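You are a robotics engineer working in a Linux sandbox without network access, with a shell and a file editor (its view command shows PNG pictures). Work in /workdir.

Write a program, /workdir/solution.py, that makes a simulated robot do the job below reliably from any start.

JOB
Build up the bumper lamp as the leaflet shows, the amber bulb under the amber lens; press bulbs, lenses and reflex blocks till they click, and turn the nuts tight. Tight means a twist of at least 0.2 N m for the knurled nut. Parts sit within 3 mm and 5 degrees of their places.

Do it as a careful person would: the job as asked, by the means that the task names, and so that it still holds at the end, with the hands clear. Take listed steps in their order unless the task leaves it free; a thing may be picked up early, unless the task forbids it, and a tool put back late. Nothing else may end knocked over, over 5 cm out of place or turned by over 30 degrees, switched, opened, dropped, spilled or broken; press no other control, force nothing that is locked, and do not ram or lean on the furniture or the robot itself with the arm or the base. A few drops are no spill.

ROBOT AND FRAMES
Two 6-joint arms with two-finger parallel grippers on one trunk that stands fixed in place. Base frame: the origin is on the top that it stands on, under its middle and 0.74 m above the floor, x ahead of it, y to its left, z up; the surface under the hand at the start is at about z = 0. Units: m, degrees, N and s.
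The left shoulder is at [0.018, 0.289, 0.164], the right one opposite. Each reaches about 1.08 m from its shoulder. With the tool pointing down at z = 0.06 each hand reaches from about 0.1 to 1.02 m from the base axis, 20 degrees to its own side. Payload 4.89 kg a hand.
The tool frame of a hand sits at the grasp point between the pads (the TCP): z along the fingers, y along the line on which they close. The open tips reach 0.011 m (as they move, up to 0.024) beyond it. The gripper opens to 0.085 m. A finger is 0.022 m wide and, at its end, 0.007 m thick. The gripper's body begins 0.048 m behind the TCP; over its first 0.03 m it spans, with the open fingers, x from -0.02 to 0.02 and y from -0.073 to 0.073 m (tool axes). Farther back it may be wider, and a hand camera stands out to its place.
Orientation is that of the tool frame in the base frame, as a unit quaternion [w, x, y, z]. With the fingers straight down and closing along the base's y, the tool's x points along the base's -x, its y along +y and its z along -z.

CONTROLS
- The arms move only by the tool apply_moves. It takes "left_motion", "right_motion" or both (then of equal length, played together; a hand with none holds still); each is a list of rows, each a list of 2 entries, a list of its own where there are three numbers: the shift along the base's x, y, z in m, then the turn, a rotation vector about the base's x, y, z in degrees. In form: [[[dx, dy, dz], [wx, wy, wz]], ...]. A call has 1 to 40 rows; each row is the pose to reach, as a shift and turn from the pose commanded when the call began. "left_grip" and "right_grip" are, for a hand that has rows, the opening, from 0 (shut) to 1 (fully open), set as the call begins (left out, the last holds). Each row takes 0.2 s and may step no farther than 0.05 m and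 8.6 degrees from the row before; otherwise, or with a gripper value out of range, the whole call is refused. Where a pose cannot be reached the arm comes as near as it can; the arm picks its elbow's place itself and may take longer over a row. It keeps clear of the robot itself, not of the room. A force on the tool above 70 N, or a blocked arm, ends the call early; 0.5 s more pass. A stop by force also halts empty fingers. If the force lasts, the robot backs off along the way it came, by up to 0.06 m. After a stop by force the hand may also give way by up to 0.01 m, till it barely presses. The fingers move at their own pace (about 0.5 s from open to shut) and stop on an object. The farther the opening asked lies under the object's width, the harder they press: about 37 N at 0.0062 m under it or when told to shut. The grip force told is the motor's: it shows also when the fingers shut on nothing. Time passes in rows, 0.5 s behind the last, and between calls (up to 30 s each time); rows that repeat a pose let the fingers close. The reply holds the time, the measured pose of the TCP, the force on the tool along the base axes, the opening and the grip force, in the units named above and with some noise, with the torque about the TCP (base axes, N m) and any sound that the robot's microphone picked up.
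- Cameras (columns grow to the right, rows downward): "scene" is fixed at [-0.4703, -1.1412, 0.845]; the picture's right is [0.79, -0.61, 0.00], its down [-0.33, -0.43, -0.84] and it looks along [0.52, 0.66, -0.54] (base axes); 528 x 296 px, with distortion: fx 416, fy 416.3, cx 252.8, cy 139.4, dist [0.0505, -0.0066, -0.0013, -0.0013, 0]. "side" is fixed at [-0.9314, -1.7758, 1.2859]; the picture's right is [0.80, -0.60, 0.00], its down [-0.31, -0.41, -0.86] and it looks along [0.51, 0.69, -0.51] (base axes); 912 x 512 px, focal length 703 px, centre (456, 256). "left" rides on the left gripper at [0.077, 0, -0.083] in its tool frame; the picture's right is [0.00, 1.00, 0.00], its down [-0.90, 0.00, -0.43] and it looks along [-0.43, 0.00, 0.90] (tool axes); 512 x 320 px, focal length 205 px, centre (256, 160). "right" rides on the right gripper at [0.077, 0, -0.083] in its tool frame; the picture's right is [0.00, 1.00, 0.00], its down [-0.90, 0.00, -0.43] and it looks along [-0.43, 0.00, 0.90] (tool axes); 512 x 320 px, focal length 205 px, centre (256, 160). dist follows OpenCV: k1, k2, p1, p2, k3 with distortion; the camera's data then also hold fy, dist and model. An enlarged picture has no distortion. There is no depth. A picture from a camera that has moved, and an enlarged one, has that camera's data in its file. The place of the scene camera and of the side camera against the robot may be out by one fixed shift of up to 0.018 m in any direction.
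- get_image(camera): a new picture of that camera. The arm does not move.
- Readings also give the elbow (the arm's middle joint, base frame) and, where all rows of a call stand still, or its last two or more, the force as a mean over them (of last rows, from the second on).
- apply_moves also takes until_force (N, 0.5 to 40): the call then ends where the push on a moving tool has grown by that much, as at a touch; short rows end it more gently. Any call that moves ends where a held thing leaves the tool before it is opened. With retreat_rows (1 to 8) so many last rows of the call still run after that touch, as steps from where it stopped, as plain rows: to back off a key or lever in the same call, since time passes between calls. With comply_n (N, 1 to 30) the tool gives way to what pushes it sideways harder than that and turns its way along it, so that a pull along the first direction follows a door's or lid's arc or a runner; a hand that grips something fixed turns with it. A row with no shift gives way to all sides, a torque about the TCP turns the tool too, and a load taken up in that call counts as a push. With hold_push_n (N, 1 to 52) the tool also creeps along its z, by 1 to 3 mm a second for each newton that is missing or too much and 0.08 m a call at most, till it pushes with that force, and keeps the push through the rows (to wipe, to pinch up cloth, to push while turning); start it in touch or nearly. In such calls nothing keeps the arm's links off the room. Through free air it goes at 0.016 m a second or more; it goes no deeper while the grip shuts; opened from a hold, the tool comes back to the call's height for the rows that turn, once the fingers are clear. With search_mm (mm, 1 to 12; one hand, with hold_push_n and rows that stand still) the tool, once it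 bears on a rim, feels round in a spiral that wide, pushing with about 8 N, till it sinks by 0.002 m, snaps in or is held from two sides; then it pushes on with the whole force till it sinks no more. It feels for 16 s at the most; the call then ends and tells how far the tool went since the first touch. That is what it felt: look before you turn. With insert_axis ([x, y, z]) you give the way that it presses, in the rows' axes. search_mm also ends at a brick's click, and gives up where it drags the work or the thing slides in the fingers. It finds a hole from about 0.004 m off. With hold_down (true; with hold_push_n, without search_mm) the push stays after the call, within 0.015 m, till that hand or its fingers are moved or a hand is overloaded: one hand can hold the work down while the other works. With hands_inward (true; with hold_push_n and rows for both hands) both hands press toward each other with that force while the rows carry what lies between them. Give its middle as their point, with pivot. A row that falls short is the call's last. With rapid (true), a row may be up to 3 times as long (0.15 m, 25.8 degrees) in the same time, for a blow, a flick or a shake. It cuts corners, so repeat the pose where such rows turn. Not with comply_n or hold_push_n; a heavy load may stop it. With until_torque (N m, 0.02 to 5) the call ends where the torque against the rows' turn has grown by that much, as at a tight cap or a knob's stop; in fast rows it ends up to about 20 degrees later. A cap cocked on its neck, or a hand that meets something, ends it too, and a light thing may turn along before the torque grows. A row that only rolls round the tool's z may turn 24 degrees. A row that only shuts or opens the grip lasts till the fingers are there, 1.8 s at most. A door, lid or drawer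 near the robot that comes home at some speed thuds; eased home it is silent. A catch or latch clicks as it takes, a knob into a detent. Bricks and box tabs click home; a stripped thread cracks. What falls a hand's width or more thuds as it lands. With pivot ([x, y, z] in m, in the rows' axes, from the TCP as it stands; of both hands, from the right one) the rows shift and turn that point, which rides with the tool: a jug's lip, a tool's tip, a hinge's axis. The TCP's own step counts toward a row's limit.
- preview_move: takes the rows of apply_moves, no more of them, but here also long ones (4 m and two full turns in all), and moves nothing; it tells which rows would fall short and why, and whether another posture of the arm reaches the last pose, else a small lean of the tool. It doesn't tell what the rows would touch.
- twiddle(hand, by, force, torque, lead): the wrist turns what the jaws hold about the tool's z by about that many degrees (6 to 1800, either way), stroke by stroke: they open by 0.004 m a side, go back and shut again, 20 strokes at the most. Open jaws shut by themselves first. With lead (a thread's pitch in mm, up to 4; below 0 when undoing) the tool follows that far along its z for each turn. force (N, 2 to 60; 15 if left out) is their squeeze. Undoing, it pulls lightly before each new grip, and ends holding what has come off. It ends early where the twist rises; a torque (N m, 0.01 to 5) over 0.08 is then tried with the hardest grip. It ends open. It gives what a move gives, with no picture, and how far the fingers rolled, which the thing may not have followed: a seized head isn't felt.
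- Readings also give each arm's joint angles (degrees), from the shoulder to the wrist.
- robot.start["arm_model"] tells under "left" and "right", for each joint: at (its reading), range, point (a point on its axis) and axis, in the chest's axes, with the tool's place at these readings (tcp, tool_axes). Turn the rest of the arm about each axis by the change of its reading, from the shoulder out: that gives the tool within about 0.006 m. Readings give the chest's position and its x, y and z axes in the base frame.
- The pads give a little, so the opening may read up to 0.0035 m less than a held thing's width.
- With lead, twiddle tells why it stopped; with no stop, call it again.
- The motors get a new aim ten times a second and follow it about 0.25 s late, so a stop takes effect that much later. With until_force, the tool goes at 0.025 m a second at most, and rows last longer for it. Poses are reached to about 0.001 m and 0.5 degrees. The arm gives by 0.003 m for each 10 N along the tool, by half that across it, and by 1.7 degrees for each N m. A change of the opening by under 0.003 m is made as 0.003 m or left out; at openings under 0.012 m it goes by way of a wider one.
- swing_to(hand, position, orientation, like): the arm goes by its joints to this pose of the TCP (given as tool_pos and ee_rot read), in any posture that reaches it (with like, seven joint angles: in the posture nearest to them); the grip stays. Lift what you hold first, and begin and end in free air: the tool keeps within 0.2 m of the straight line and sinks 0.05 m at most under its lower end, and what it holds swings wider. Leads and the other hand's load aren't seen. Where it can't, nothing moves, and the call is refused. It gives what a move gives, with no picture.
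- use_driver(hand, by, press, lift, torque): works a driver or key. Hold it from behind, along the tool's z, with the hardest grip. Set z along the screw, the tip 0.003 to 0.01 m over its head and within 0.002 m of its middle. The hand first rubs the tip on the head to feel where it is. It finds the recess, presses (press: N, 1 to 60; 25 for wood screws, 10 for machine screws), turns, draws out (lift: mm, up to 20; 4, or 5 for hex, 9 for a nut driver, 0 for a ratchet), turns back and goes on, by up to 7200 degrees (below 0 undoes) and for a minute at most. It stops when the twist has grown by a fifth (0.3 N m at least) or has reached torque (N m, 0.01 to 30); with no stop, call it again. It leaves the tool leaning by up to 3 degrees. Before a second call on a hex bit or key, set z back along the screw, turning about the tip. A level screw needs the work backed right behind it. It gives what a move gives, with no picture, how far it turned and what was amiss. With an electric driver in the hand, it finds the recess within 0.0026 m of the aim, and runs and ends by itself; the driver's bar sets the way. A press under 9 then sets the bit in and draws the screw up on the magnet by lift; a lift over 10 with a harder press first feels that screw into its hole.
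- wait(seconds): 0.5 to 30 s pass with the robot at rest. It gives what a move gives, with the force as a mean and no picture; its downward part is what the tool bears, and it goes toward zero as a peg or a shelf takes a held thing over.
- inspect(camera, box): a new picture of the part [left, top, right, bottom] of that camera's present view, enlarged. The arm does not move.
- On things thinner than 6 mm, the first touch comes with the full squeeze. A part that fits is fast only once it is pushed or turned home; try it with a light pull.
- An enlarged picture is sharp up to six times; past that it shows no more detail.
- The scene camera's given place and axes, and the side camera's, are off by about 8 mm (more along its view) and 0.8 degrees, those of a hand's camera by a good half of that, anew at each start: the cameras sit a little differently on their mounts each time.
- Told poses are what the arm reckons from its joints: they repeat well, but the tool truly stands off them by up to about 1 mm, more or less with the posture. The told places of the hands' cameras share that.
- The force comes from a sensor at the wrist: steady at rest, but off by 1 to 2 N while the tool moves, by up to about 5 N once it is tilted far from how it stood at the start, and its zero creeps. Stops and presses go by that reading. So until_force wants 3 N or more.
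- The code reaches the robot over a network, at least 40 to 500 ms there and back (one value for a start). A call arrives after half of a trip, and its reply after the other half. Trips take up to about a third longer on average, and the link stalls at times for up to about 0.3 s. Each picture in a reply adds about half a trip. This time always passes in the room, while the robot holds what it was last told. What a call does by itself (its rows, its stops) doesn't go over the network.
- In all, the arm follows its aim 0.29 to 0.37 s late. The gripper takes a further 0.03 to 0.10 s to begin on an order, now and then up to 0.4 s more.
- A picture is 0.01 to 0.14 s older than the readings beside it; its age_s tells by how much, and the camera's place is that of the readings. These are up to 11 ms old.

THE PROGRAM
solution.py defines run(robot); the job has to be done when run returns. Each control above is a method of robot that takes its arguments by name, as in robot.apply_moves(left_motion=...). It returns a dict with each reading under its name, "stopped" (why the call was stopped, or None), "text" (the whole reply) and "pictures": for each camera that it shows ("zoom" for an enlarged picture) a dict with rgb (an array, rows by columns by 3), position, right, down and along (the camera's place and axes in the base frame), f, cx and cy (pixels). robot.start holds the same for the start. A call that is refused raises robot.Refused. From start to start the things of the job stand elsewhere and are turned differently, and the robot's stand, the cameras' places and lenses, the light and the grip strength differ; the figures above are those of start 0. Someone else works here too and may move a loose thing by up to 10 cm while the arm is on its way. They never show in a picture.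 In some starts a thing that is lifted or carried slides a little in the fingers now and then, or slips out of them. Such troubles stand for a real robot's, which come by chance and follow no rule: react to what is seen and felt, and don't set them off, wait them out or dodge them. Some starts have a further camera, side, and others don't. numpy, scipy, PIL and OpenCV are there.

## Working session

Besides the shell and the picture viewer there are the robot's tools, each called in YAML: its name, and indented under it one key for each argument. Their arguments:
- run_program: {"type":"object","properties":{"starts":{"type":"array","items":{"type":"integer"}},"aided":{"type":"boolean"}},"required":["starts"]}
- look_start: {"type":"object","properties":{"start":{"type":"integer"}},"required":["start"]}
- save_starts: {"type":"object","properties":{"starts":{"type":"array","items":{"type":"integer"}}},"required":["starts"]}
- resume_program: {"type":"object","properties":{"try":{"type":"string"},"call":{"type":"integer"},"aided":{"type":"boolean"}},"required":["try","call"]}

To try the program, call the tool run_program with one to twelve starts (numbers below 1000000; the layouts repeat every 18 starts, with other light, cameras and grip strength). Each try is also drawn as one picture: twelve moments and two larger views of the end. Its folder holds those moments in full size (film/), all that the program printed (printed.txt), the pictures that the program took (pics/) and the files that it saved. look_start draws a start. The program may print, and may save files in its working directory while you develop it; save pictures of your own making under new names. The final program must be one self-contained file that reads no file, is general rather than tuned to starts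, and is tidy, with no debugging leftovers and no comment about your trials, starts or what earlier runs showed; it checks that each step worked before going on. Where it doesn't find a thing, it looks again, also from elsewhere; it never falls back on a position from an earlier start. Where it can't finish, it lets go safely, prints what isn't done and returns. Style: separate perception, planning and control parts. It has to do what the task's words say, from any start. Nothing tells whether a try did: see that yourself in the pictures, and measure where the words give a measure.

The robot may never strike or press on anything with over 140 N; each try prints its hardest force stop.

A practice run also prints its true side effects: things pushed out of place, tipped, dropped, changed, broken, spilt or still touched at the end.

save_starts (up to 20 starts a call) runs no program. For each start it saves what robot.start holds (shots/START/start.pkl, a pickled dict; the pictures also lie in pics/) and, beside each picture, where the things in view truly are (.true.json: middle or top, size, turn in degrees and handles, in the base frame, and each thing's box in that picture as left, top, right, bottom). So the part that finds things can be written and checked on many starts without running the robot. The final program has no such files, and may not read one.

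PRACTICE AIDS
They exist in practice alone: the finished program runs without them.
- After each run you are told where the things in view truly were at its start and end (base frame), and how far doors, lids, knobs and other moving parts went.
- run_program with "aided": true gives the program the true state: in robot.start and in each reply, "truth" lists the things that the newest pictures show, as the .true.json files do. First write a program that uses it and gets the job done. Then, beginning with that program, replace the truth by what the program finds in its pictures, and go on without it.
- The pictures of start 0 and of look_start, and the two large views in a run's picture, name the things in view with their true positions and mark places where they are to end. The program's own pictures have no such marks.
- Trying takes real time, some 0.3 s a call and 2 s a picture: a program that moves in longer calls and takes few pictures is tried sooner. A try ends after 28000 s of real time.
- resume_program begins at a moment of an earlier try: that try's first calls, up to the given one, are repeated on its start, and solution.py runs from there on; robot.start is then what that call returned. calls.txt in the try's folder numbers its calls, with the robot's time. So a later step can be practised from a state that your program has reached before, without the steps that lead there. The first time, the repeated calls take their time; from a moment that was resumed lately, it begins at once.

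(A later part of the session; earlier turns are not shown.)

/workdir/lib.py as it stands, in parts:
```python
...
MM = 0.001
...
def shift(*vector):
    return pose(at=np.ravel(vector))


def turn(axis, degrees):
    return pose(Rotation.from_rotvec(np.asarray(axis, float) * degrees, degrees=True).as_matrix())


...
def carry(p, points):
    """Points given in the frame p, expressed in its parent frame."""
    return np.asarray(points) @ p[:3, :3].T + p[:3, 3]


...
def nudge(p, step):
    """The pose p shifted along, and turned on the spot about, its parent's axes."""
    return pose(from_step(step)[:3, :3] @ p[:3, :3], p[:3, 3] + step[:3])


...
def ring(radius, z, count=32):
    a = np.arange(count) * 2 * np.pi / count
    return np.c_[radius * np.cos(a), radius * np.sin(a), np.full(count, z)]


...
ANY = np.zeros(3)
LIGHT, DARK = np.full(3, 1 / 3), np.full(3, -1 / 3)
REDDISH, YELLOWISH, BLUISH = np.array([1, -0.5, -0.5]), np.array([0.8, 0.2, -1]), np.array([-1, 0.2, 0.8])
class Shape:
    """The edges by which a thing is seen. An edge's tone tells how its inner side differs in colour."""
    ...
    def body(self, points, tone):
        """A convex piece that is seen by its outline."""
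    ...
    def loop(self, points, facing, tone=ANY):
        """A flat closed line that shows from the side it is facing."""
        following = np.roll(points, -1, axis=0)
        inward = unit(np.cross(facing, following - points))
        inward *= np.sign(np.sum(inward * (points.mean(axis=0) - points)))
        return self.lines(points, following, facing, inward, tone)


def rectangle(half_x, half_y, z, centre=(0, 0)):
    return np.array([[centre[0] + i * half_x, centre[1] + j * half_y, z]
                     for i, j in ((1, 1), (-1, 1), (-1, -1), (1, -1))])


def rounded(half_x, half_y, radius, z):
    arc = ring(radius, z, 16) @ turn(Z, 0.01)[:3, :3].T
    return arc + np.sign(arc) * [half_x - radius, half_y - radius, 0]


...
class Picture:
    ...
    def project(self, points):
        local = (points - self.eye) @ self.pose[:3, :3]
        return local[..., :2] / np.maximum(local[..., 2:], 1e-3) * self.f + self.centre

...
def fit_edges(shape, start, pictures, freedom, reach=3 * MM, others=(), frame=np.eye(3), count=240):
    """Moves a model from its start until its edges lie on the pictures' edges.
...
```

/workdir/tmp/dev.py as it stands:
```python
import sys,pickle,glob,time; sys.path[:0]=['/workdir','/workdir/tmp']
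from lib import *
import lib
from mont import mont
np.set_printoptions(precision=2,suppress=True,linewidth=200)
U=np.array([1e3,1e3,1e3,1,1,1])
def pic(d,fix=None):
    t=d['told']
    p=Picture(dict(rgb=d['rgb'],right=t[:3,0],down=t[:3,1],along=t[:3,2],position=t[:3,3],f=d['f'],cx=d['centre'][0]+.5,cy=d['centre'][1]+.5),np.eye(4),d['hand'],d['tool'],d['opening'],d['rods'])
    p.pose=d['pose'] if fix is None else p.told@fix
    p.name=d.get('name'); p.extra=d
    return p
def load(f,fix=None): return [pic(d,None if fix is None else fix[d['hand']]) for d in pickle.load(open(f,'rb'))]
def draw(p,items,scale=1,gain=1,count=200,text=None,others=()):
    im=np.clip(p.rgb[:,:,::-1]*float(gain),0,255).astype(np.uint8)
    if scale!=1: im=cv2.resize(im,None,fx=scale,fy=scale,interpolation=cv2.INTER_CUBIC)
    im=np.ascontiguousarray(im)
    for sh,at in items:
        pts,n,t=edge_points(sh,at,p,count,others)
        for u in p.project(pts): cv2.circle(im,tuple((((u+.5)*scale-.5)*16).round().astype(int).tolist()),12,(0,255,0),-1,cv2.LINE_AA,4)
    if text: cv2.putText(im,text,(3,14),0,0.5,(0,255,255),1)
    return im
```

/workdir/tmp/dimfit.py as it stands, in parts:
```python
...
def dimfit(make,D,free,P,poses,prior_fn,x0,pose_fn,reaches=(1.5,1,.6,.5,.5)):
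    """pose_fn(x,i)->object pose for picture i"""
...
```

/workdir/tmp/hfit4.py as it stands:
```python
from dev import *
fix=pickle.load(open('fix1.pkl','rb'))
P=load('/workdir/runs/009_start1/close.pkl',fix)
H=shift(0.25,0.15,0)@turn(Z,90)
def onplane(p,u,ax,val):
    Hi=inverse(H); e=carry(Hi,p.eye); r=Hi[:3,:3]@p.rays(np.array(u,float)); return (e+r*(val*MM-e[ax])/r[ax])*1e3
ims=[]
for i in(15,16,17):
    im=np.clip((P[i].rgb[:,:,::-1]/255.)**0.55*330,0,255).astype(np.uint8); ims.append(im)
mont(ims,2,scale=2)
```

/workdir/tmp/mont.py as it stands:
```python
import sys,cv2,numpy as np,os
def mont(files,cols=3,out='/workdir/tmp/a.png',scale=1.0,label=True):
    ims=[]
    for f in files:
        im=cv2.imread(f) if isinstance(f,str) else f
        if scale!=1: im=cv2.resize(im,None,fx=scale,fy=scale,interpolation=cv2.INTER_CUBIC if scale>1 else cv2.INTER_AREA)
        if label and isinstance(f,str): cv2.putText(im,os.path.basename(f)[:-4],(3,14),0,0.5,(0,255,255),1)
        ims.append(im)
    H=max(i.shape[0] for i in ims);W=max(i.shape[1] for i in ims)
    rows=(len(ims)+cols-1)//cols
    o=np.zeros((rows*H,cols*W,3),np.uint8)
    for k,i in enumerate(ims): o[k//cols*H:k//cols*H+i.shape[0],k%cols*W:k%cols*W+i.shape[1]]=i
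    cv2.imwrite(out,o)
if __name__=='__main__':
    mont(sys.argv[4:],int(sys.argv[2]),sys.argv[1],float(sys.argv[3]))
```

View /workdir/tmp/a.png

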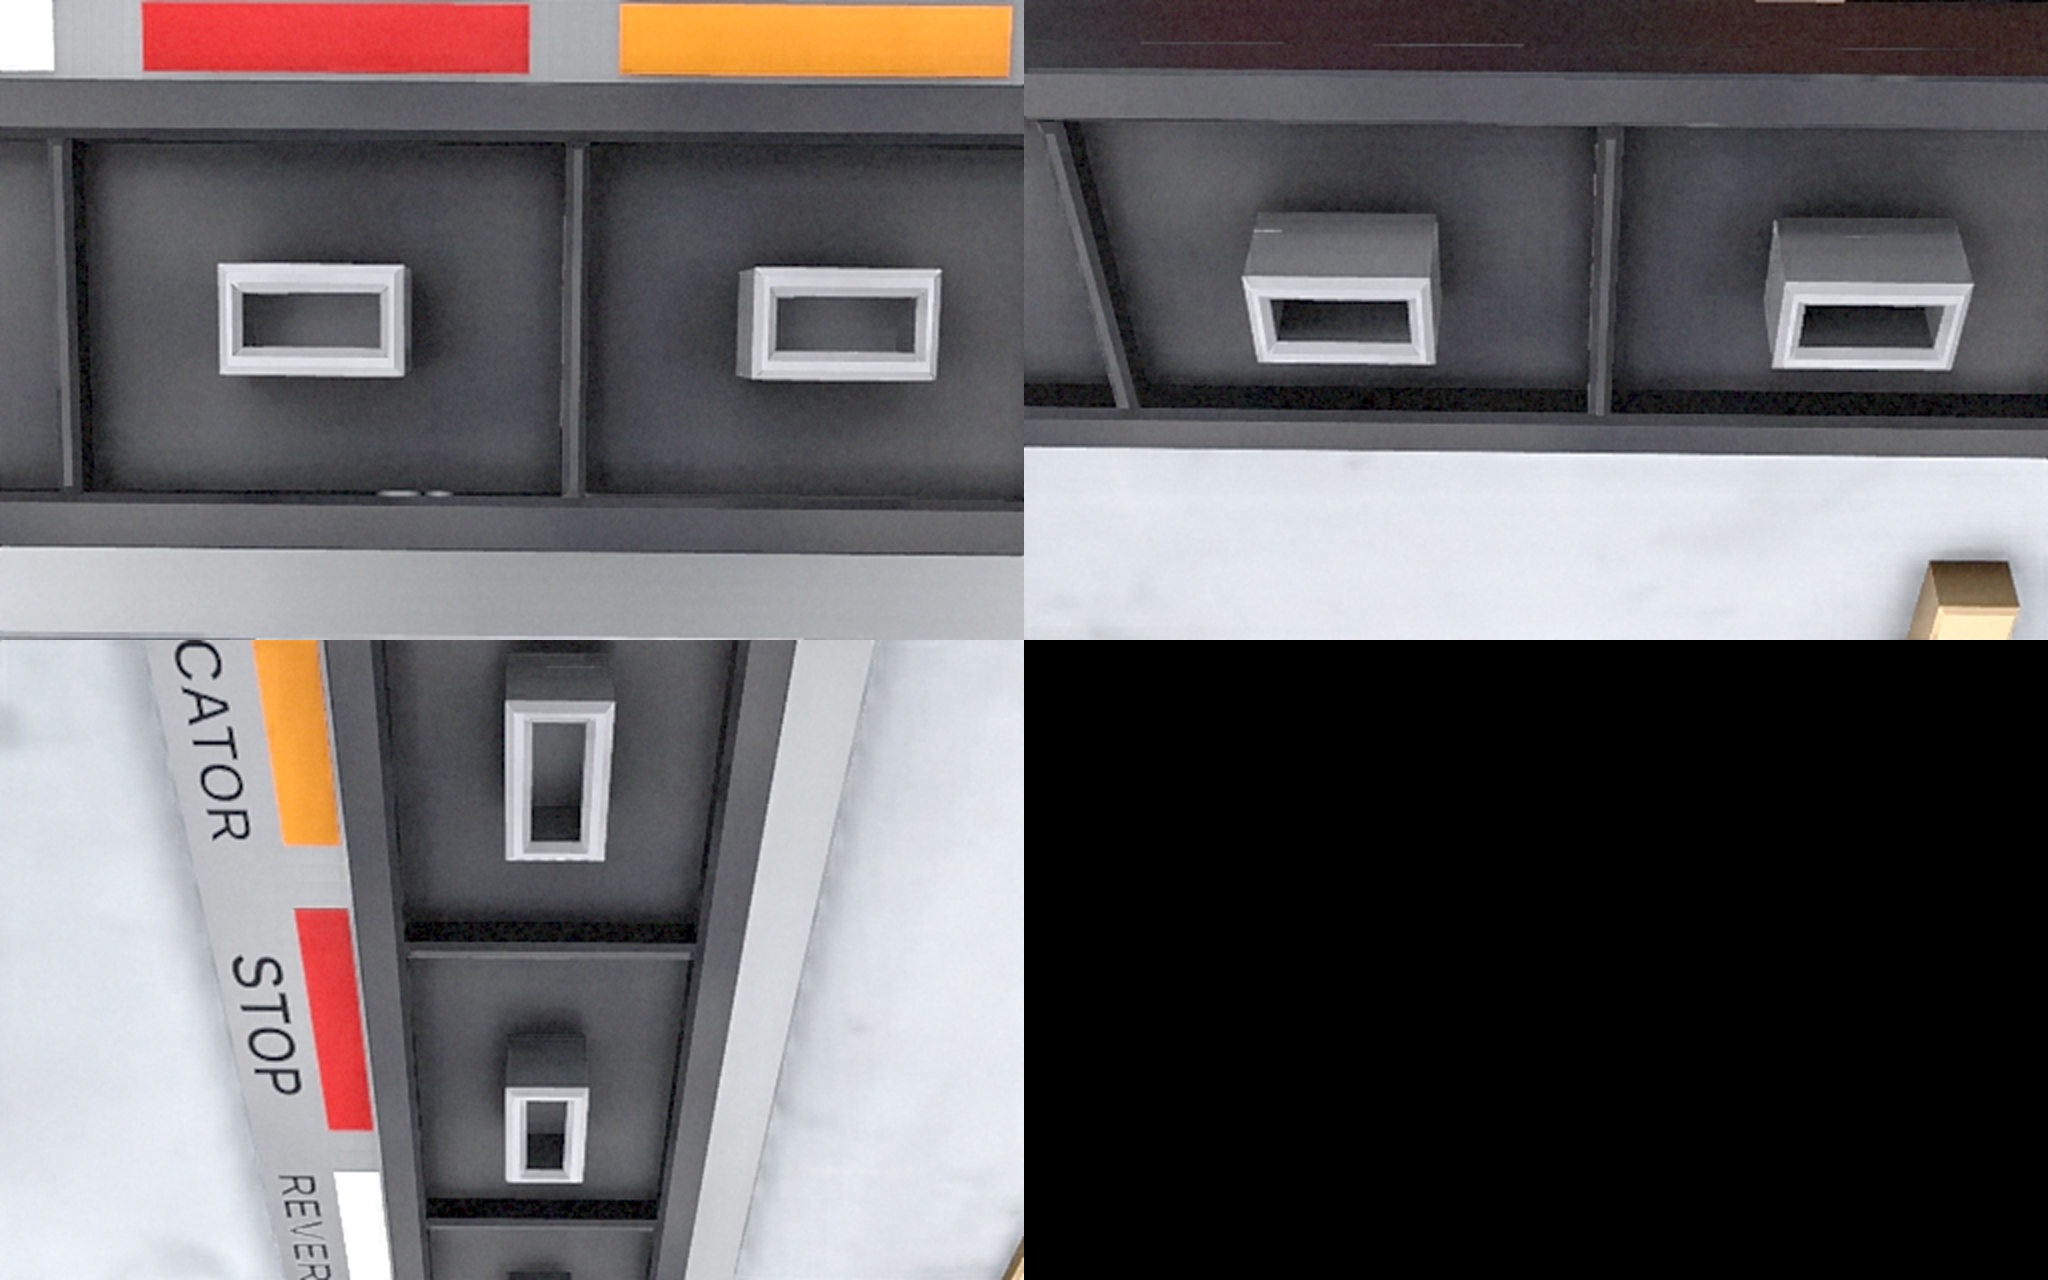

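```bash
cd /workdir/tmp; cat >> hfit4.py <<'E'
q=lambda i,x,y:((x-1024*(i==16))/2-.25,(y-640*(i==17))/2-.25)
print('socket base',onplane(P[16],q(16,1345,212),1,6.68),onplane(P[16],q(16,1345,276),1,6.68))
print('far wall base',onplane(P[16],q(16,1345,386),1,-22),'top',onplane(P[16],q(16,1345,410),2,30.2))
print('rib top view',[onplane(P[15],q(15,x,300),2,30) for x in (565,573,582,590)])
print('rib from side', onplane(P[17],q(17,550,922),0,33.5),onplane(P[17],q(17,550,943),0,33.5),onplane(P[17],q(17,550,953),0,32.5),onplane(P[17],q(17,550,958),0,31.5))
print('slot',[onplane(P[15],q(15,x,320),2,37.5) for x in (219,226,232,242,380,390,398,406)])
print('slot',[onplane(P[15],q(15,310,y),2,37.5) for y in (264,274,283,293,347,357,366,376)])
print('wall',[onplane(P[15],q(15,310,y),2,30.2) for y in (80,130,142,492,504,548)])
E
python3 hfit4.py
```

```text
socket base [ 0.02  6.68 25.37] [ 1.35  6.68 38.18]
far wall base [ -2.77 -22.    24.96] top [ -2.19 -21.68  30.2 ]
rib top view [array([30.66,  2.43, 30.  ]), array([31.65,  2.44, 30.  ]), array([32.77,  2.45, 30.  ]), array([33.77,  2.46, 30.  ])]
rib from side [33.5  -0.67 24.54] [33.5  -0.6  29.82] [32.5  -0.61 30.95] [31.5  -0.64 30.85]
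slot [array([-11.05,  -0.41,  37.5 ]), array([-10.21,  -0.4 ,  37.5 ]), array([-9.49, -0.4 , 37.5 ]), array([-8.29, -0.39, 37.5 ]), array([ 8.3 , -0.25, 37.5 ]), array([ 9.5 , -0.24, 37.5 ]), array([10.46, -0.23, 37.5 ]), array([11.42, -0.23, 37.5 ])]
slot [array([-0.05,  6.29, 37.5 ]), array([-0.06,  5.12, 37.5 ]), array([-0.07,  4.06, 37.5 ]), array([-0.08,  2.88, 37.5 ]), array([-0.14, -3.53, 37.5 ]), array([-0.15, -4.73, 37.5 ]), array([-0.17, -5.8 , 37.5 ]), array([-0.18, -7.  , 37.5 ])]
wall [array([-0.83, 28.68, 30.2 ]), array([-0.89, 22.75, 30.2 ]), array([-0.9 , 21.32, 30.2 ]), array([ -1.33, -21.87,  30.2 ]), array([ -1.35, -23.41,  30.2 ]), array([ -1.4 , -29.05,  30.2 ])]
```

```bash
cd /workdir/tmp; cat > pfit.py <<'E'
from dimfit import *
fix=pickle.load(open('fix1.pkl','rb'))
A=load('/workdir/runs/009_start1/close.pkl',fix)
def run(make,D,free,groups,starts,freedom,out,reaches=(2,1.5,1,.6,.5,.5),gain=1.3):
    s=make(D); P=[];gi=[];S=[]
    for g,(idx,cands) in enumerate(zip(groups,starts)):
        ps=[A[i] for i in idx]
        fs=[fit_edges(s,c,ps,freedom,reach=3*MM) for c in cands]; f=max(fs,key=lambda f:f.score)
        print([round(x.score,2) for x in fs]); S.append(f.pose); P+=ps; gi+=[g]*len(ps)
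    n=len(S)
    def pose_fn(x,i): return nudge(nudge(S[gi[i]],x[6*gi[i]:6*gi[i]+6]/U),np.r_[x[6*n+3*i:6*n+3*i+3]*MM,0,0,0])
    def prior(x): return np.r_[x[:6*n]/np.tile(np.array(freedom)*U,n),x[6*n:]/.3]
    D2,x=dimfit(make,D,free,P,None,prior,np.zeros(6*n+3*len(P)),pose_fn,reaches)
    for g in range(n): a=nudge(S[g],x[6*g:6*g+6]/U); print(a[:3,3]*1e3,a[:3,:3].T.round(3).tolist())
    s=make(D2)
    return [draw(p,[(s,pose_fn(x,i))],gain=gain,count=150)[:,96:416] for i,p in enumerate(P)]
def bulb(D,tone=LIGHT):
    d={k:v*MM for k,v in D.items()}; s=Shape()
    s.body(np.r_[rectangle(d['wx']-d['cx'],d['wy']-d['cy'],0),rectangle(d['wx'],d['wy'],d['cz']),rectangle(d['wx'],d['wy'],d['wz'])],DARK)
    s.body(np.concatenate([ring(d['r%d'%k],d['z%d'%k],20) for k in range(7)]),tone)
    return s
def lying(x,y,yaw,roll,back):
    return shift(x,y,0.01)@turn(Z,yaw)@turn(Y,90)@turn(Z,roll)@shift(0,0,-back)
ims=[]
if 'b' in sys.argv[1]:
    D=dict(wx=8,wy=3,wz=14,cx=1,cy=1,cz=1.5,r0=5,z0=14,r1=8.3,z1=17,r2=10,z2=22,r3=10,z3=33,r4=8.5,z4=38,r5=5,z5=41,r6=1,z6=42)
    free=[k for k in D if k not in('r6',)]
    c=lambda x,y,yaw:[lying(x,y,yaw+a,r,.021) for a in(0,90,180,270) for r in(-18,18)]
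    ims+=run(bulb,D,free,[range(23,27),range(27,31)],[c(.376,.493,22),c(.251,.583,-114)],[.004,.004,.001,10,10,10],'b')
    ims+=run(lambda d:bulb(d,YELLOWISH),D,free,[range(18,23)],[c(.376,.315,174)],[.004,.004,.001,10,10,10],'b')
def block(D):
    d={k:v*MM for k,v in D.items()}
    return Shape().body(np.r_[rectangle(d['x']-d['b'],d['y']-d['b'],0),rectangle(d['x'],d['y'],d['bz']),rectangle(d['x'],d['y'],d['z1']),rectangle(d['x']-d['c'],d['y']-d['c'],d['z2'])],REDDISH)
if 'k' in sys.argv[1]:
    D=dict(x=11,y=21.5,z1=24,z2=26,c=1.5,b=.3,bz=1)
    ims+=run(block,D,list(D),[range(51,56)],[[shift(.296,-.107,0)@turn(Z,64+a) for a in(0,90)]],[.003,.003,.0003,.1,.1,5],'k')
def nut(D):
    d={k:v*MM for k,v in D.items()}
    s=Shape().body(np.r_[ring(d['r']-d['c'],0),ring(d['r'],d['c']),ring(d['r'],d['z']-d['c']),ring(d['r']-d['c'],d['z'])],YELLOWISH)
    return s.loop(ring(d['h'],d['hz']),Z,DARK)
if 'n' in sys.argv[1]:
    D=dict(r=12.7,z=15,c=.7,h=3.2,hz=14.5)
    ims+=run(nut,D,list(D),[range(56,60)],[[shift(.192,-.059,0)]],[.003,.003,.0003,.1,.1,.1],'n')
def lens(D,tone=LIGHT):
    d={k:v*MM for k,v in D.items()}; x,y,z,r=d['x'],d['y'],d['z'],d['r']
    pts=np.concatenate([rounded(x-r+r*np.cos(a),y-r+r*np.cos(a),r*np.cos(a)+1e-5,z-r+r*np.sin(a)) for a in np.radians([0,30,60,90])]+[rounded(x,y,r,d['c']),rounded(x-d['c'],y-d['c'],r,0)])
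    return Shape().body(pts,tone)
if 'l' in sys.argv[1]:
    D=dict(x=30,y=21.5,z=54,r=3,c=.5)
    ims+=run(lens,D,list(D),[range(46,51)],[[shift(.396,-.271,.0215)@turn(Z,116+a)@turn(X,90)@shift(0,0,-.027) for a in(0,90,180,270)]],[.003,.003,.0003,.1,.1,5],'l',gain=1)
def refl(D):
    d={k:v*MM for k,v in D.items()}
    s=Shape().body(np.r_[rectangle(d['x'],d['y'],0),rectangle(d['x'],d['y'],d['z']-d['c']),rectangle(d['x']-d['c'],d['y']-d['c'],d['z'])],ANY)
    s.loop(rectangle(d['ix'],d['iy'],d['z']),Z,ANY)
    return s
if 'r' in sys.argv[1]:
    D=dict(x=26,y=17.5,z=20,c=1,ix=24,iy=15.5)
    ims+=run(refl,D,list(D),[range(31,33)],[[shift(.437,.401,0)@turn(Z,136+a) for a in(0,90)]],[.003,.003,.0003,.1,.1,5],'r')
mont(ims,6)
E
time python3 pfit.py bknlr | grep -v -E '^(2|1.5|1|0.6) median'
```

```text
[0.14, 0.15, 0.11, 0.11, 0.15, 0.15, 0.8, 0.58]
[0.17, 0.17, 0.11, 0.1, 0.16, 0.15, 0.8, 0.58]
0.5 median 0.13 {'wx': 8.05, 'wy': 2.99, 'wz': 13.84, 'cx': 1.24, 'cy': 1.22, 'cz': 1.17, 'r0': 5.49, 'z0': 13.97, 'r1': 8.97, 'z1': 18.03, 'r2': 10.01, 'z2': 21.97, 'r3': 10.02, 'z3': 35.06, 'r4': 8.07, 'z4': 39.3, 'r5': 5.31, 'z5': 41.18, 'z6': 42.11}
0.5 median 0.13 {'wx': 8.05, 'wy': 2.99, 'wz': 13.84, 'cx': 1.23, 'cy': 1.22, 'cz': 1.17, 'r0': 5.49, 'z0': 13.97, 'r1': 8.98, 'z1': 18.05, 'r2': 10.01, 'z2': 21.99, 'r3': 10.01, 'z3': 35.07, 'r4': 8.06, 'z4': 39.31, 'r5': 5.24, 'z5': 41.22, 'z6': 42.11}
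[368.9  512.15   9.88] [[-0.242, -0.1, -0.965], [0.892, 0.368, -0.262], [0.381, -0.925, 0.0]]
[270.57 574.83  10.14] [[0.103, 0.238, -0.966], [-0.386, -0.885, -0.26], [-0.917, 0.399, 0.001]]
[0.15, 0.16, 0.11, 0.15, 0.16, 0.16, 0.81, 0.56]
0.5 median 0.16 {'wx': 8.03, 'wy': 2.97, 'wz': 13.81, 'cx': 1.19, 'cy': 1.01, 'cz': 1.09, 'r0': 4.86, 'z0': 13.41, 'r1': 8.78, 'z1': 17.93, 'r2': 9.82, 'z2': 21.85, 'r3': 9.8, 'z3': 34.94, 'r4': 8.13, 'z4': 38.78, 'r5': 5.43, 'z5': 40.95, 'z6': 42.1}
0.5 median 0.16 {'wx': 8.03, 'wy': 2.97, 'wz': 13.81, 'cx': 1.18, 'cy': 1.0, 'cz': 1.08, 'r0': 4.86, 'z0': 13.41, 'r1': 8.77, 'z1': 17.92, 'r2': 9.81, 'z2': 21.85, 'r3': 9.81, 'z3': 34.98, 'r4': 8.12, 'z4': 38.77, 'r5': 5.41, 'z5': 40.96, 'z6': 42.08}
[374.47 294.06  10.17] [[0.26, -0.02, -0.966], [-0.96, 0.1, -0.26], [0.101, 0.995, 0.006]]
[0.71, 0.14]
0.5 median 0.13 {'x': 10.99, 'y': 21.47, 'z1': 23.22, 'z2': 24.8, 'c': 1.09, 'b': 0.3, 'bz': -0.3}
0.5 median 0.13 {'x': 10.95, 'y': 21.41, 'z1': 24.6, 'z2': 27.09, 'c': 2.36, 'b': 0.3, 'bz': 1.62}
[ 295.47 -107.56    0.16] [[0.44, 0.898, -0.0], [-0.898, 0.44, -0.0], [-0.0, 0.001, 1.0]]
[0.56]
0.5 median 0.20 {'r': 12.98, 'z': 15.68, 'c': 0.99, 'h': 3.2, 'hz': 14.5}
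0.5 median 0.20 {'r': 12.98, 'z': 15.65, 'c': 0.98, 'h': 3.2, 'hz': 14.5}
[191.59 -59.91   0.38] [[1.0, -0.0, -0.0], [0.0, 1.0, -0.0], [0.0, 0.0, 1.0]]
[0.41, 0.4, 0.41, 0.4]
0.5 median 0.08 {'x': 29.96, 'y': 21.77, 'z': 53.7, 'r': 4.42, 'c': 3.83}
0.5 median 0.08 {'x': 29.96, 'y': 21.77, 'z': 53.69, 'r': 4.41, 'c': 3.82}
[ 419.45 -259.59   22.1 ] [[0.446, -0.895, 0.002], [-0.001, 0.002, 1.0], [-0.895, -0.446, -0.0]]
[0.42, 0.09]
0.5 median 0.19 {'x': 25.18, 'y': 16.93, 'z': 19.95, 'c': 1.35, 'ix': 23.83, 'iy': 15.77}
0.5 median 0.18 {'x': 25.28, 'y': 17.1, 'z': 19.7, 'c': 1.46, 'ix': 23.96, 'iy': 15.79}
[438.52 400.2   -0.06] [[-0.716, 0.698, 0.001], [-0.698, -0.716, 0.0], [0.001, -0.001, 1.0]]
real	0m19.956s
user	0m22.281s
sys	0m0.259s
```

View /workdir/tmp/a.png

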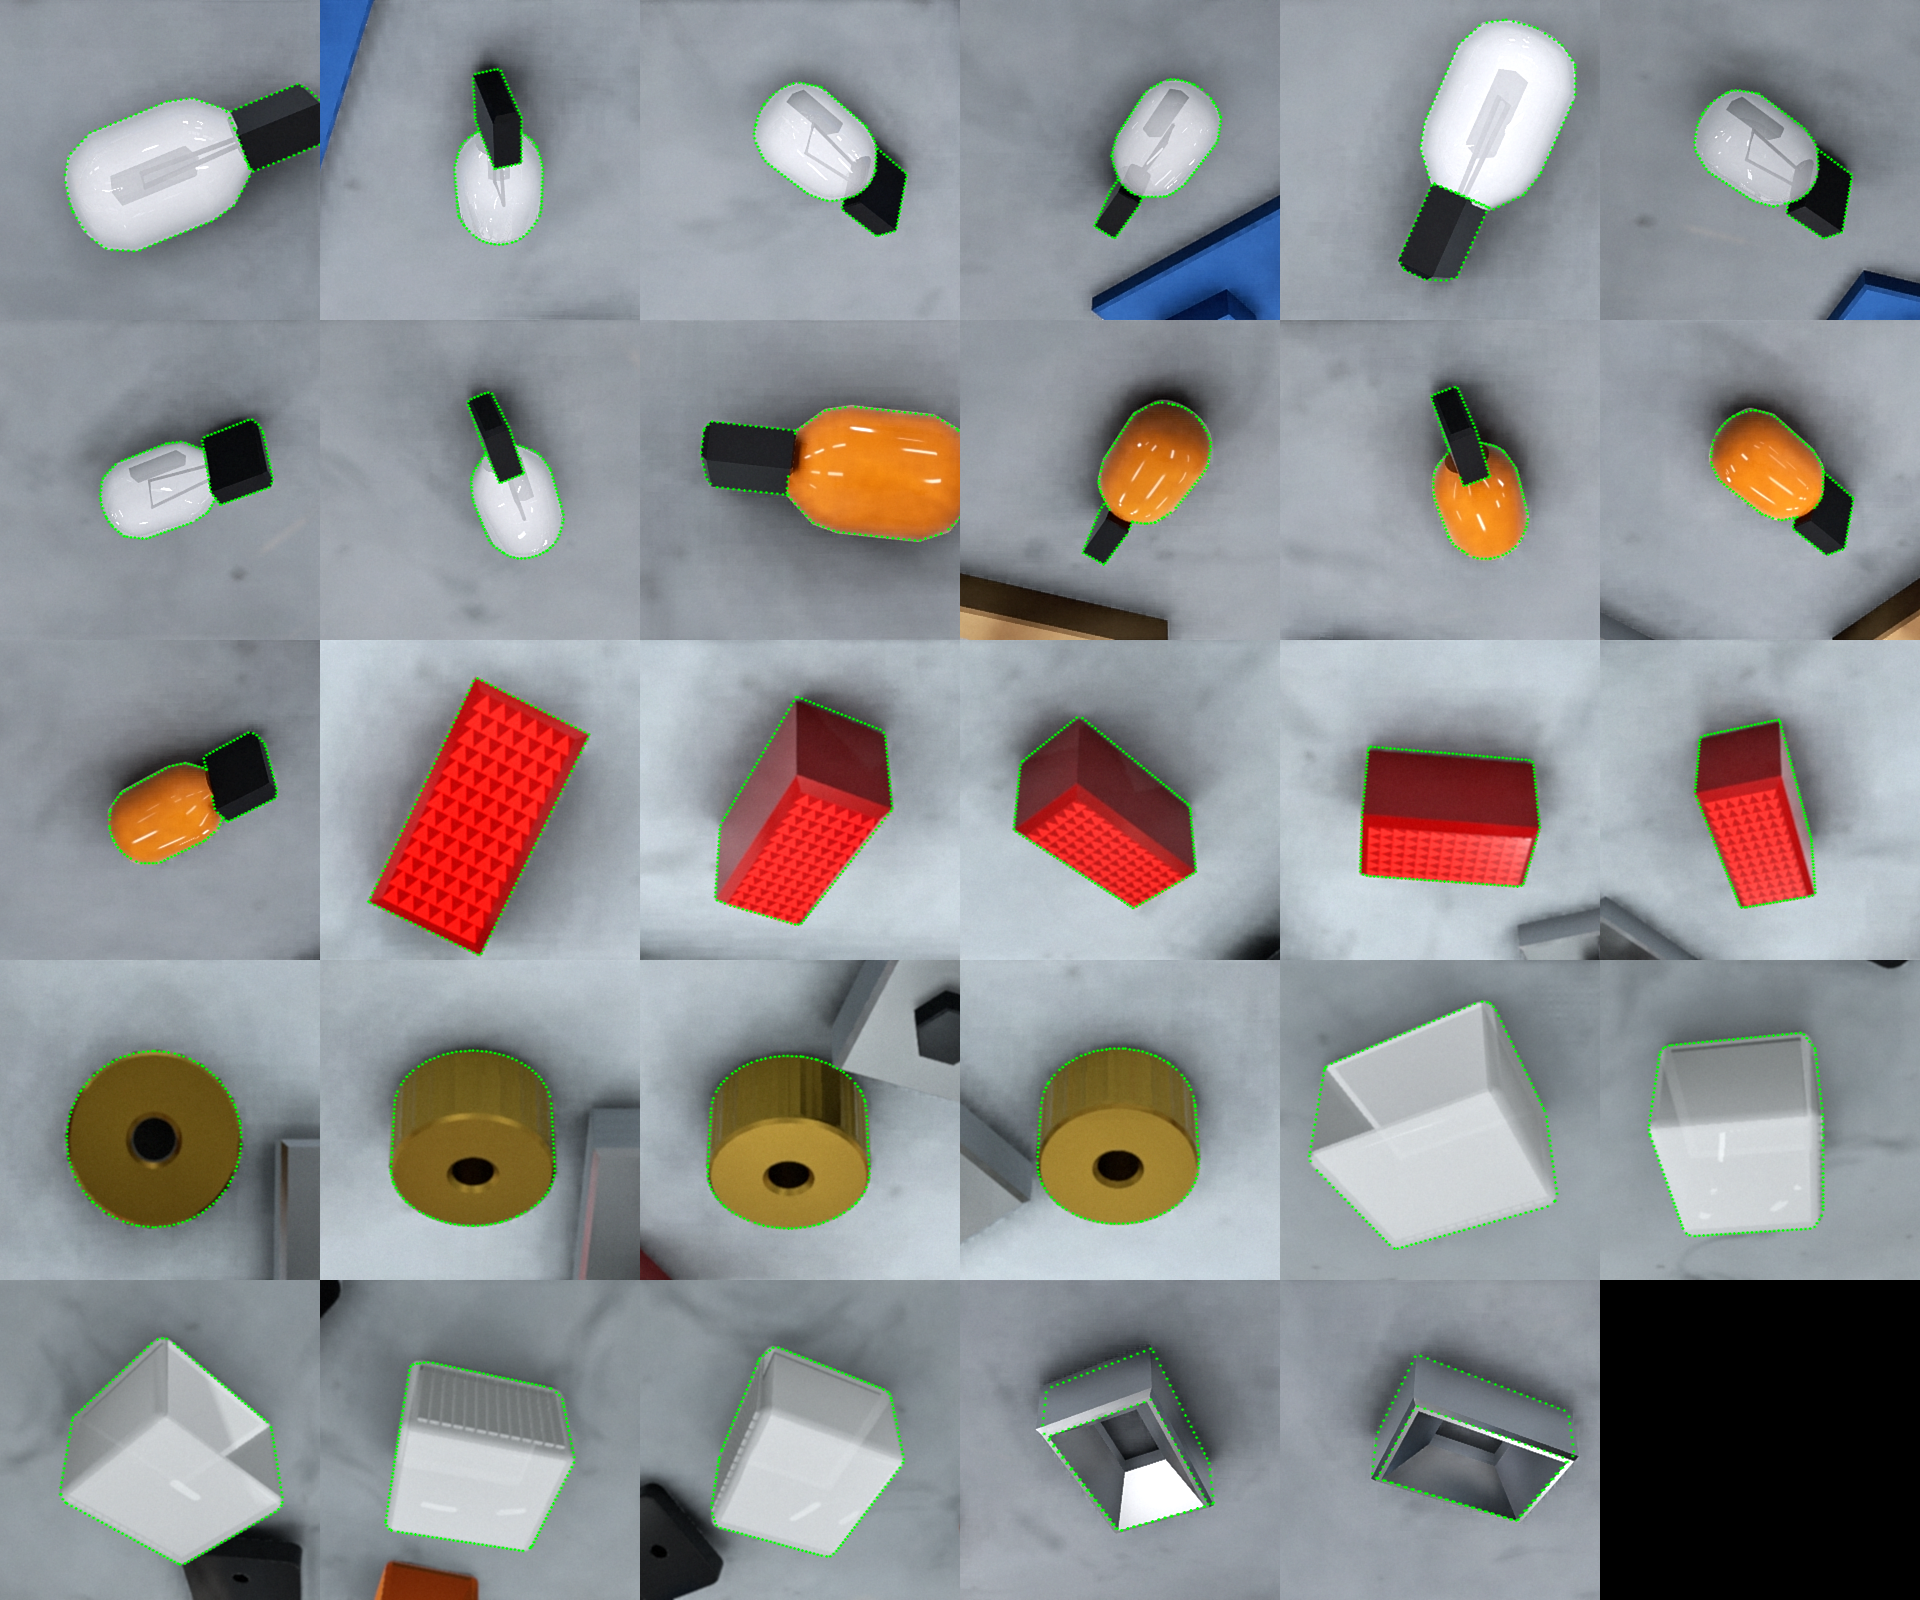

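```bash
cd /workdir/tmp; ls ../runs/004_start0/*.png ../runs/005_start0/*.png ../runs/006_start0/*.png 2>/dev/null | head -60 | xargs -n1 basename | tr '\n' ' '; python3 -c "
from dev import *
P=load('/workdir/runs/009_start1/close.pkl')
g=lambda p:np.clip(p.rgb[40:280,136:396,::-1]*1.5,0,255).astype(np.uint8)
mont([g(P[i]) for i in (31,32)],2,scale=3.5)
"
```

```text
block_0.png bulb2_0.png bulb_0.png film.png h_obl0_0.png h_obl0_1.png h_obl_0.png h_obl_end_0.png h_top_0.png h_top_1.png h_top_end_0.png lens2_0.png lens_0.png nut_0.png refl2_0.png refl_0.png stand2_0.png stand_0.png film.png g0.png g1.png g2.png g3.png g4.png p0.png p1.png film.png 
```

View /workdir/tmp/a.png

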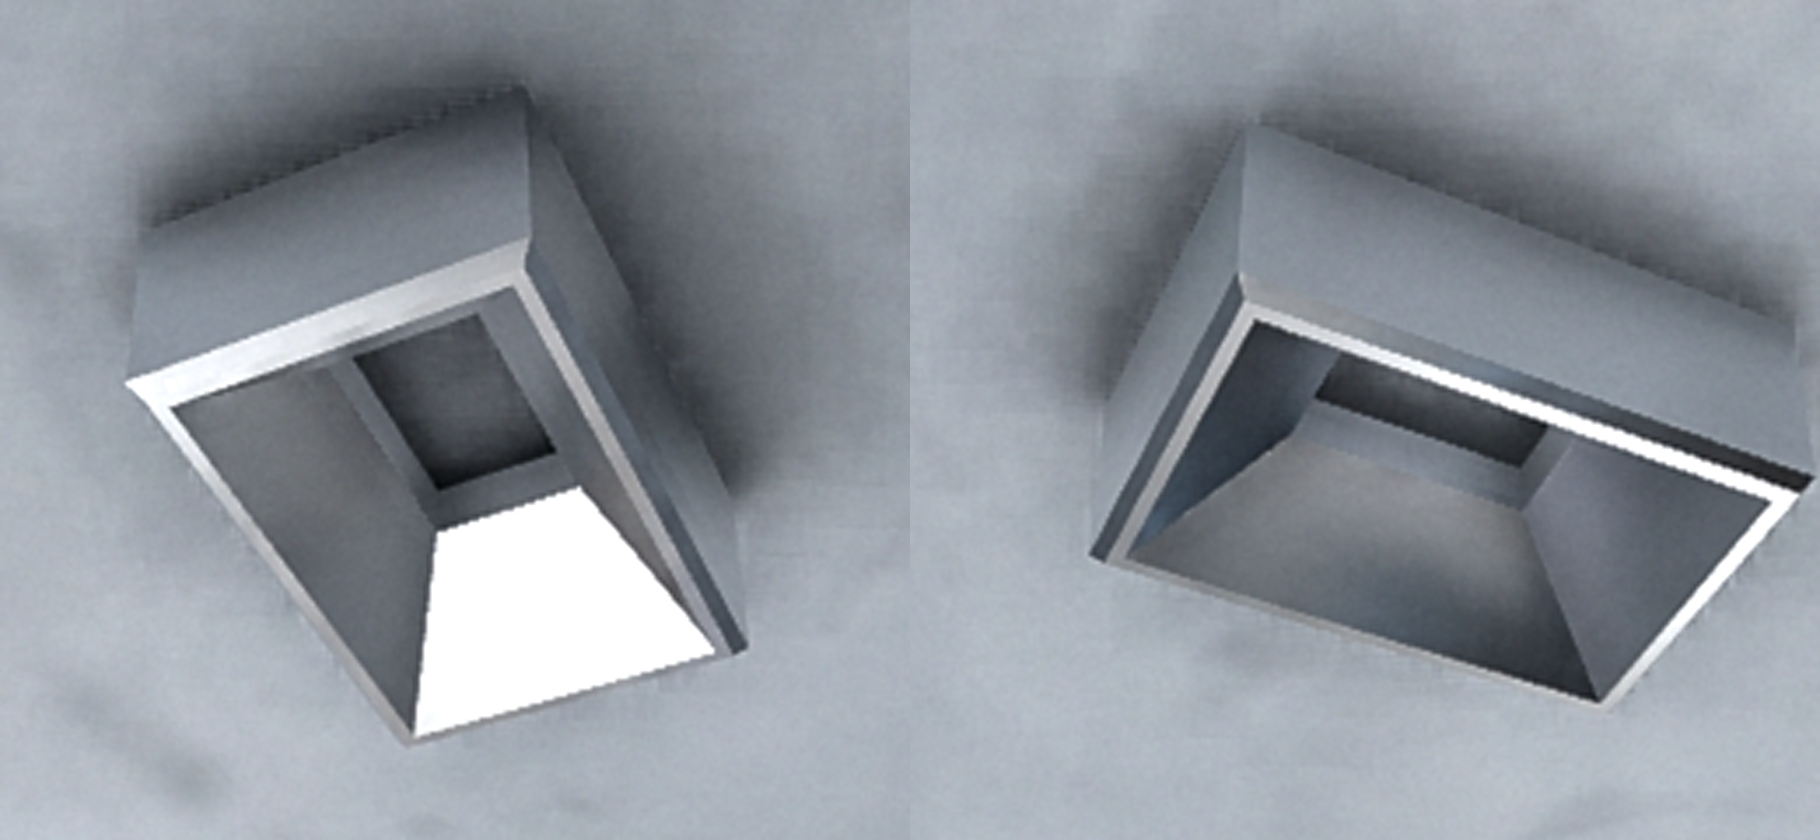

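```bash
cd /workdir/tmp; cat > rfit.py <<'E'
from dev import *
fix=pickle.load(open('fix1.pkl','rb'))
A=load('/workdir/runs/009_start1/close.pkl',fix)
a,b=A[31],A[32]
q=lambda k,x,y:np.array([(x-910*k+.5)/3.5-.5+136,(y+.5)/3.5-.5+40])
# unknown: x,y,yaw, outer(hx,hy,z1), top outer(hx,hy,z), top inner(hx,hy), hole(hx,hy,zh)
def pts(v):
    T=shift(v[0]*MM,v[1]*MM,0)@turn(Z,v[2]); v=v*MM
    return {k:carry(T,r) for k,r in dict(base=rectangle(v[3],v[4],0),sh=rectangle(v[3],v[4],v[5]),to=rectangle(v[6],v[7],v[8]),ti=rectangle(v[9],v[10],v[8]),ht=rectangle(v[11],v[12],v[13]),hb=rectangle(v[11],v[12],0)).items()}
obs=[(0,'base',526,86),(0,'base',140,232),(0,'sh',126,384),(0,'sh',529,239),(0,'sh',748,647),(0,'to',525,268),(0,'to',734,655),(0,'to',409,747),(0,'ti',171,408),(0,'ti',513,286),(0,'ti',715,651),(0,'ti',414,737),(0,'ht',437,532),(0,'ht',581,487),(0,'hb',441,491),(0,'hb',557,452),
(1,'base',1250,120),(1,'sh',1240,272),(1,'sh',1089,553),(1,'sh',1815,478),(1,'to',1246,300),(1,'to',1104,562),(1,'to',1802,492),(1,'ti',1255,319),(1,'ti',1126,555),(1,'ti',1772,499),(1,'ti',1600,704),(1,'ht',1294,433),(1,'ht',1521,510),(1,'hb',1315,397),(1,'hb',1521,468)]
def res(v):
    p=pts(v); r=[]
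    for k,n,x,y in obs:
        d=(a,b)[k].project(p[n])-q(k,x,y); r.append(d[np.argmin(np.linalg.norm(d,axis=1))])
    return np.ravel(r)
r=least_squares(res,[437,401,136,26,17.5,18.5,25,16,20,23.5,15,11.5,7,6],loss='soft_l1')
print(r.x,np.abs(r.fun).max(),np.abs(r.fun).mean())
E
python3 rfit.py; sed -i 's/for a in(0,90,180,270)\]\],\[.003,.003,.0003,.1,.1,5\],.l./for a in(0,)]],[.003,.003,.0003,.1,.1,5],"l"/' pfit.py; python3 pfit.py l | tail -3
```

```text
[437.78 400.8  135.62  25.8   17.5   19.1   24.77  16.42  20.54  23.34  14.9   11.53   7.03   7.38] 6.114495133039554 0.8730406637676144
0.5 median 0.12 {'x': 30.29, 'y': 21.6, 'z': 52.98, 'r': 4.93, 'c': 1.94}
0.5 median 0.12 {'x': 30.28, 'y': 21.6, 'z': 52.98, 'r': 4.92, 'c': 1.94}
[ 371.98 -283.2    22.08] [[-0.445, 0.896, 0.003], [-0.0, -0.003, 1.0], [0.896, 0.445, 0.002]]
```

```bash
cd /workdir/tmp; python3 -c "
from dev import *
P=load('/workdir/runs/009_start1/close.pkl')
g=lambda p:np.clip(p.rgb[20:300,116:396,::-1]*1.1,0,255).astype(np.uint8)
L=[g(P[i]) for i in range(46,51)]
L+=[cv2.resize(cv2.imread('/workdir/runs/004_start0/%s.png'%n)[:,96:416],(280,280)) for n in ('lens_0','lens2_0','refl_0')]
mont(L,4,scale=1.8)
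"
```

```text
(no output)
```

View /workdir/tmp/a.png

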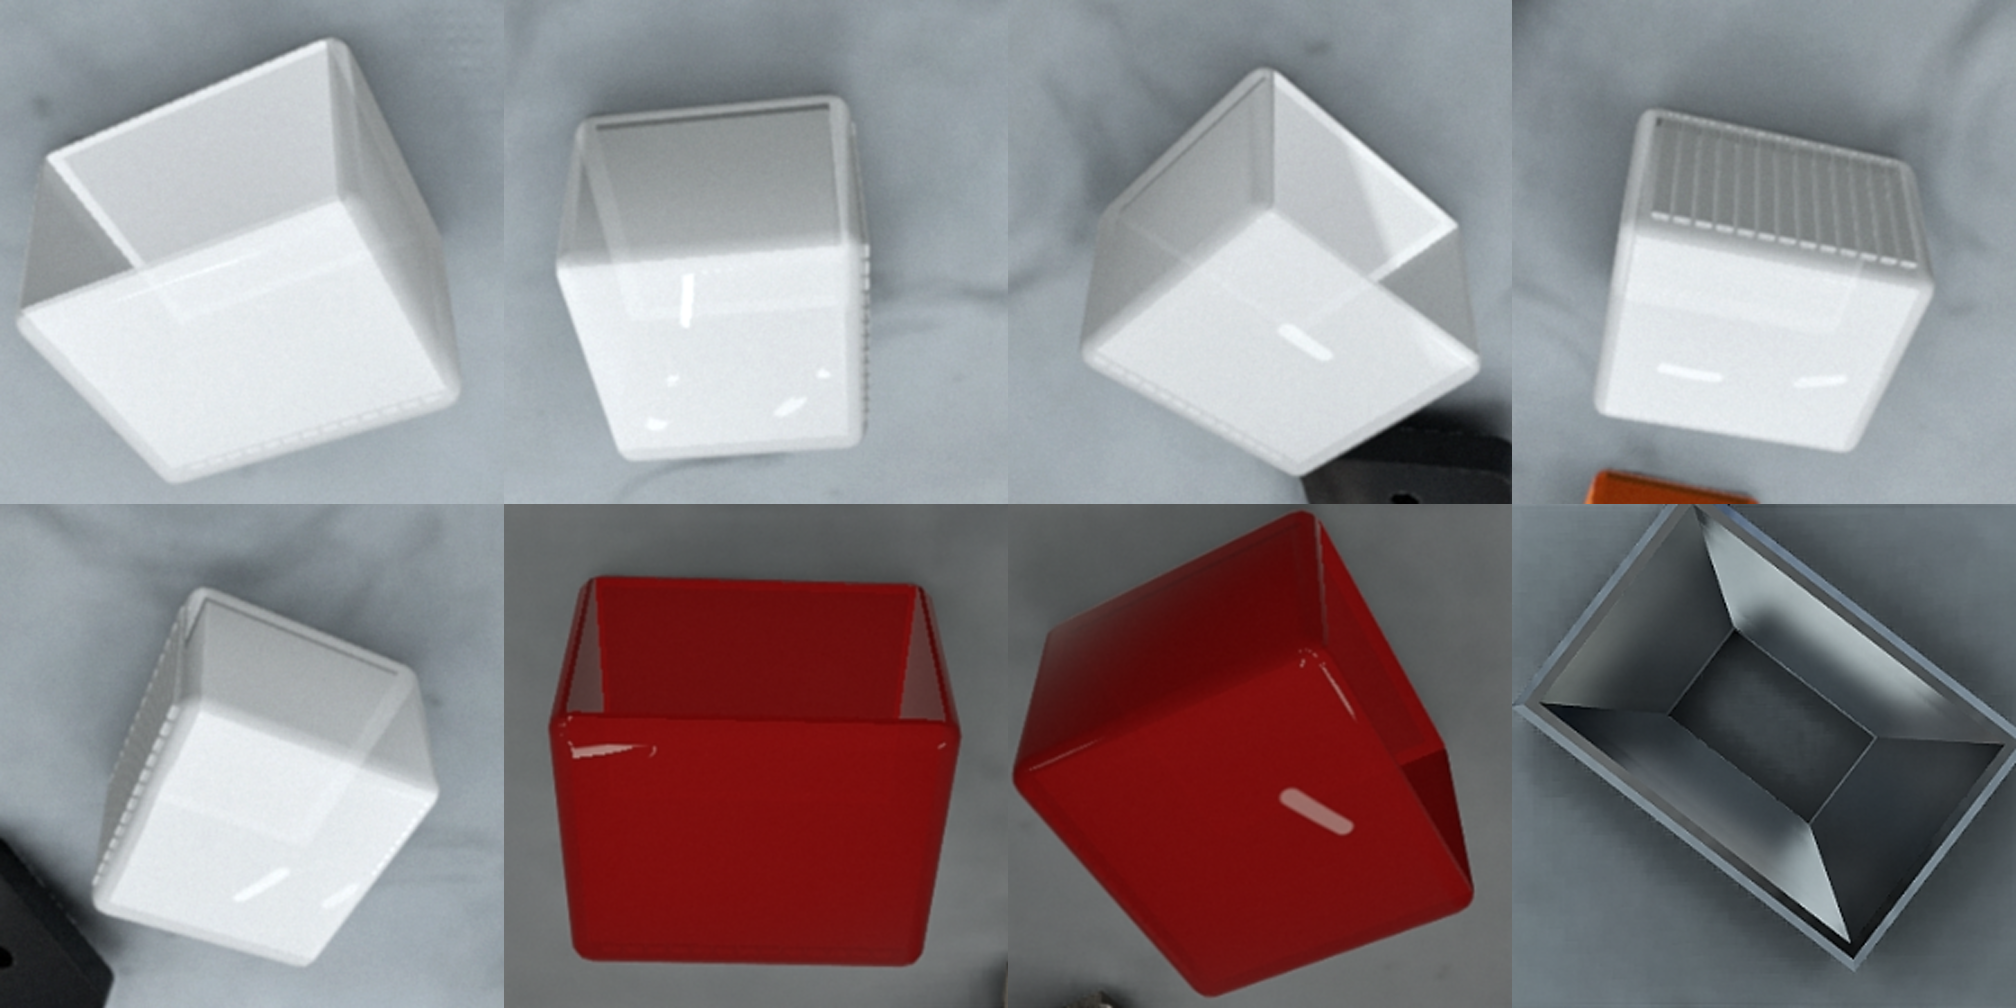

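```bash
cd /workdir/tmp; cat > pfit2.py <<'E'
import sys; sys.argv=['','']
src=open('pfit.py').read().replace('mont(ims,6)',''); exec(src)
def lens(D,tone=LIGHT):
    d={k:v*MM for k,v in D.items()}; x,y,z,r=d['x'],d['y'],d['z'],d['r']
    pts=np.concatenate([rounded(x-r+r*np.cos(a),y-r+r*np.cos(a),r*np.cos(a)+1e-5,zz) for a in np.radians([0,30,60,90]) for zz in (z-r+r*np.sin(a),r-r*np.sin(a))])
    pts[:,2]=np.maximum(pts[:,2],d['cut'])
    s=Shape().body(pts,tone)
    s.loop(rectangle(d['ix'],d['iy'],d['iz']),-Z,ANY)
    return s
D=dict(x=30,y=21.5,z=53,r=4,cut=0.01,ix=28,iy=19.5,iz=0.1)
ims=run(lens,D,['x','y','z','r','ix','iy'],[range(46,51)],[[shift(.396,-.271,.0215)@turn(Z,116+a)@turn(X,90)@shift(0,0,-.027) for a in(0,180)]],[.003,.003,.0003,.1,.1,5],'l',gain=1)
mont(ims,5,scale=1.2,out='/workdir/tmp/b.png')
def bezel(D):
    d={k:v*MM for k,v in D.items()}
    s=Shape().body(np.r_[rounded(d['x'],d['y'],d['r'],0),rounded(d['x'],d['y'],d['r'],d['z'])],DARK)
    s.loop(rectangle(d['wx'],d['wy'],d['z']),Z,ANY)
    for e in(-1,1): s.loop(ring(d['hr'],d['z'],12)+[e*d['hx'],0,0],Z,DARK)
    return s
D=dict(x=168,y=29,z=12,r=5,wx=122,wy=22.5,hr=3.6,hx=150)
c=[shift(.415,-.031,.012)@turn(Z,81)@turn(X,a)@shift(0,0,-.006) for a in(-13,13)]
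g=lambda p:np.clip(p.rgb[:,:,::-1]*1.8,0,255).astype(np.uint8)
mont([g(A[i]) for i in range(60,66)],3,scale=1.25)
E
python3 pfit2.py | tail -3; python3 -c "
import cv2,numpy as np
a=cv2.imread('a.png');b=cv2.imread('b.png');cv2.imwrite('a.png',np.vstack([a[:,:1920],b[:,:1920]]))"
```

```text
0.5 median 0.23 {'x': 29.99, 'y': 22.09, 'z': 52.8, 'r': 4.82, 'ix': 27.84, 'iy': 17.76}
0.5 median 0.20 {'x': 29.98, 'y': 22.02, 'z': 52.74, 'r': 4.62, 'ix': 28.01, 'iy': 17.88}
[ 418.81 -259.89   21.93] [[0.447, -0.895, 0.001], [-0.001, 0.001, 1.0], [-0.895, -0.447, -0.0]]
```

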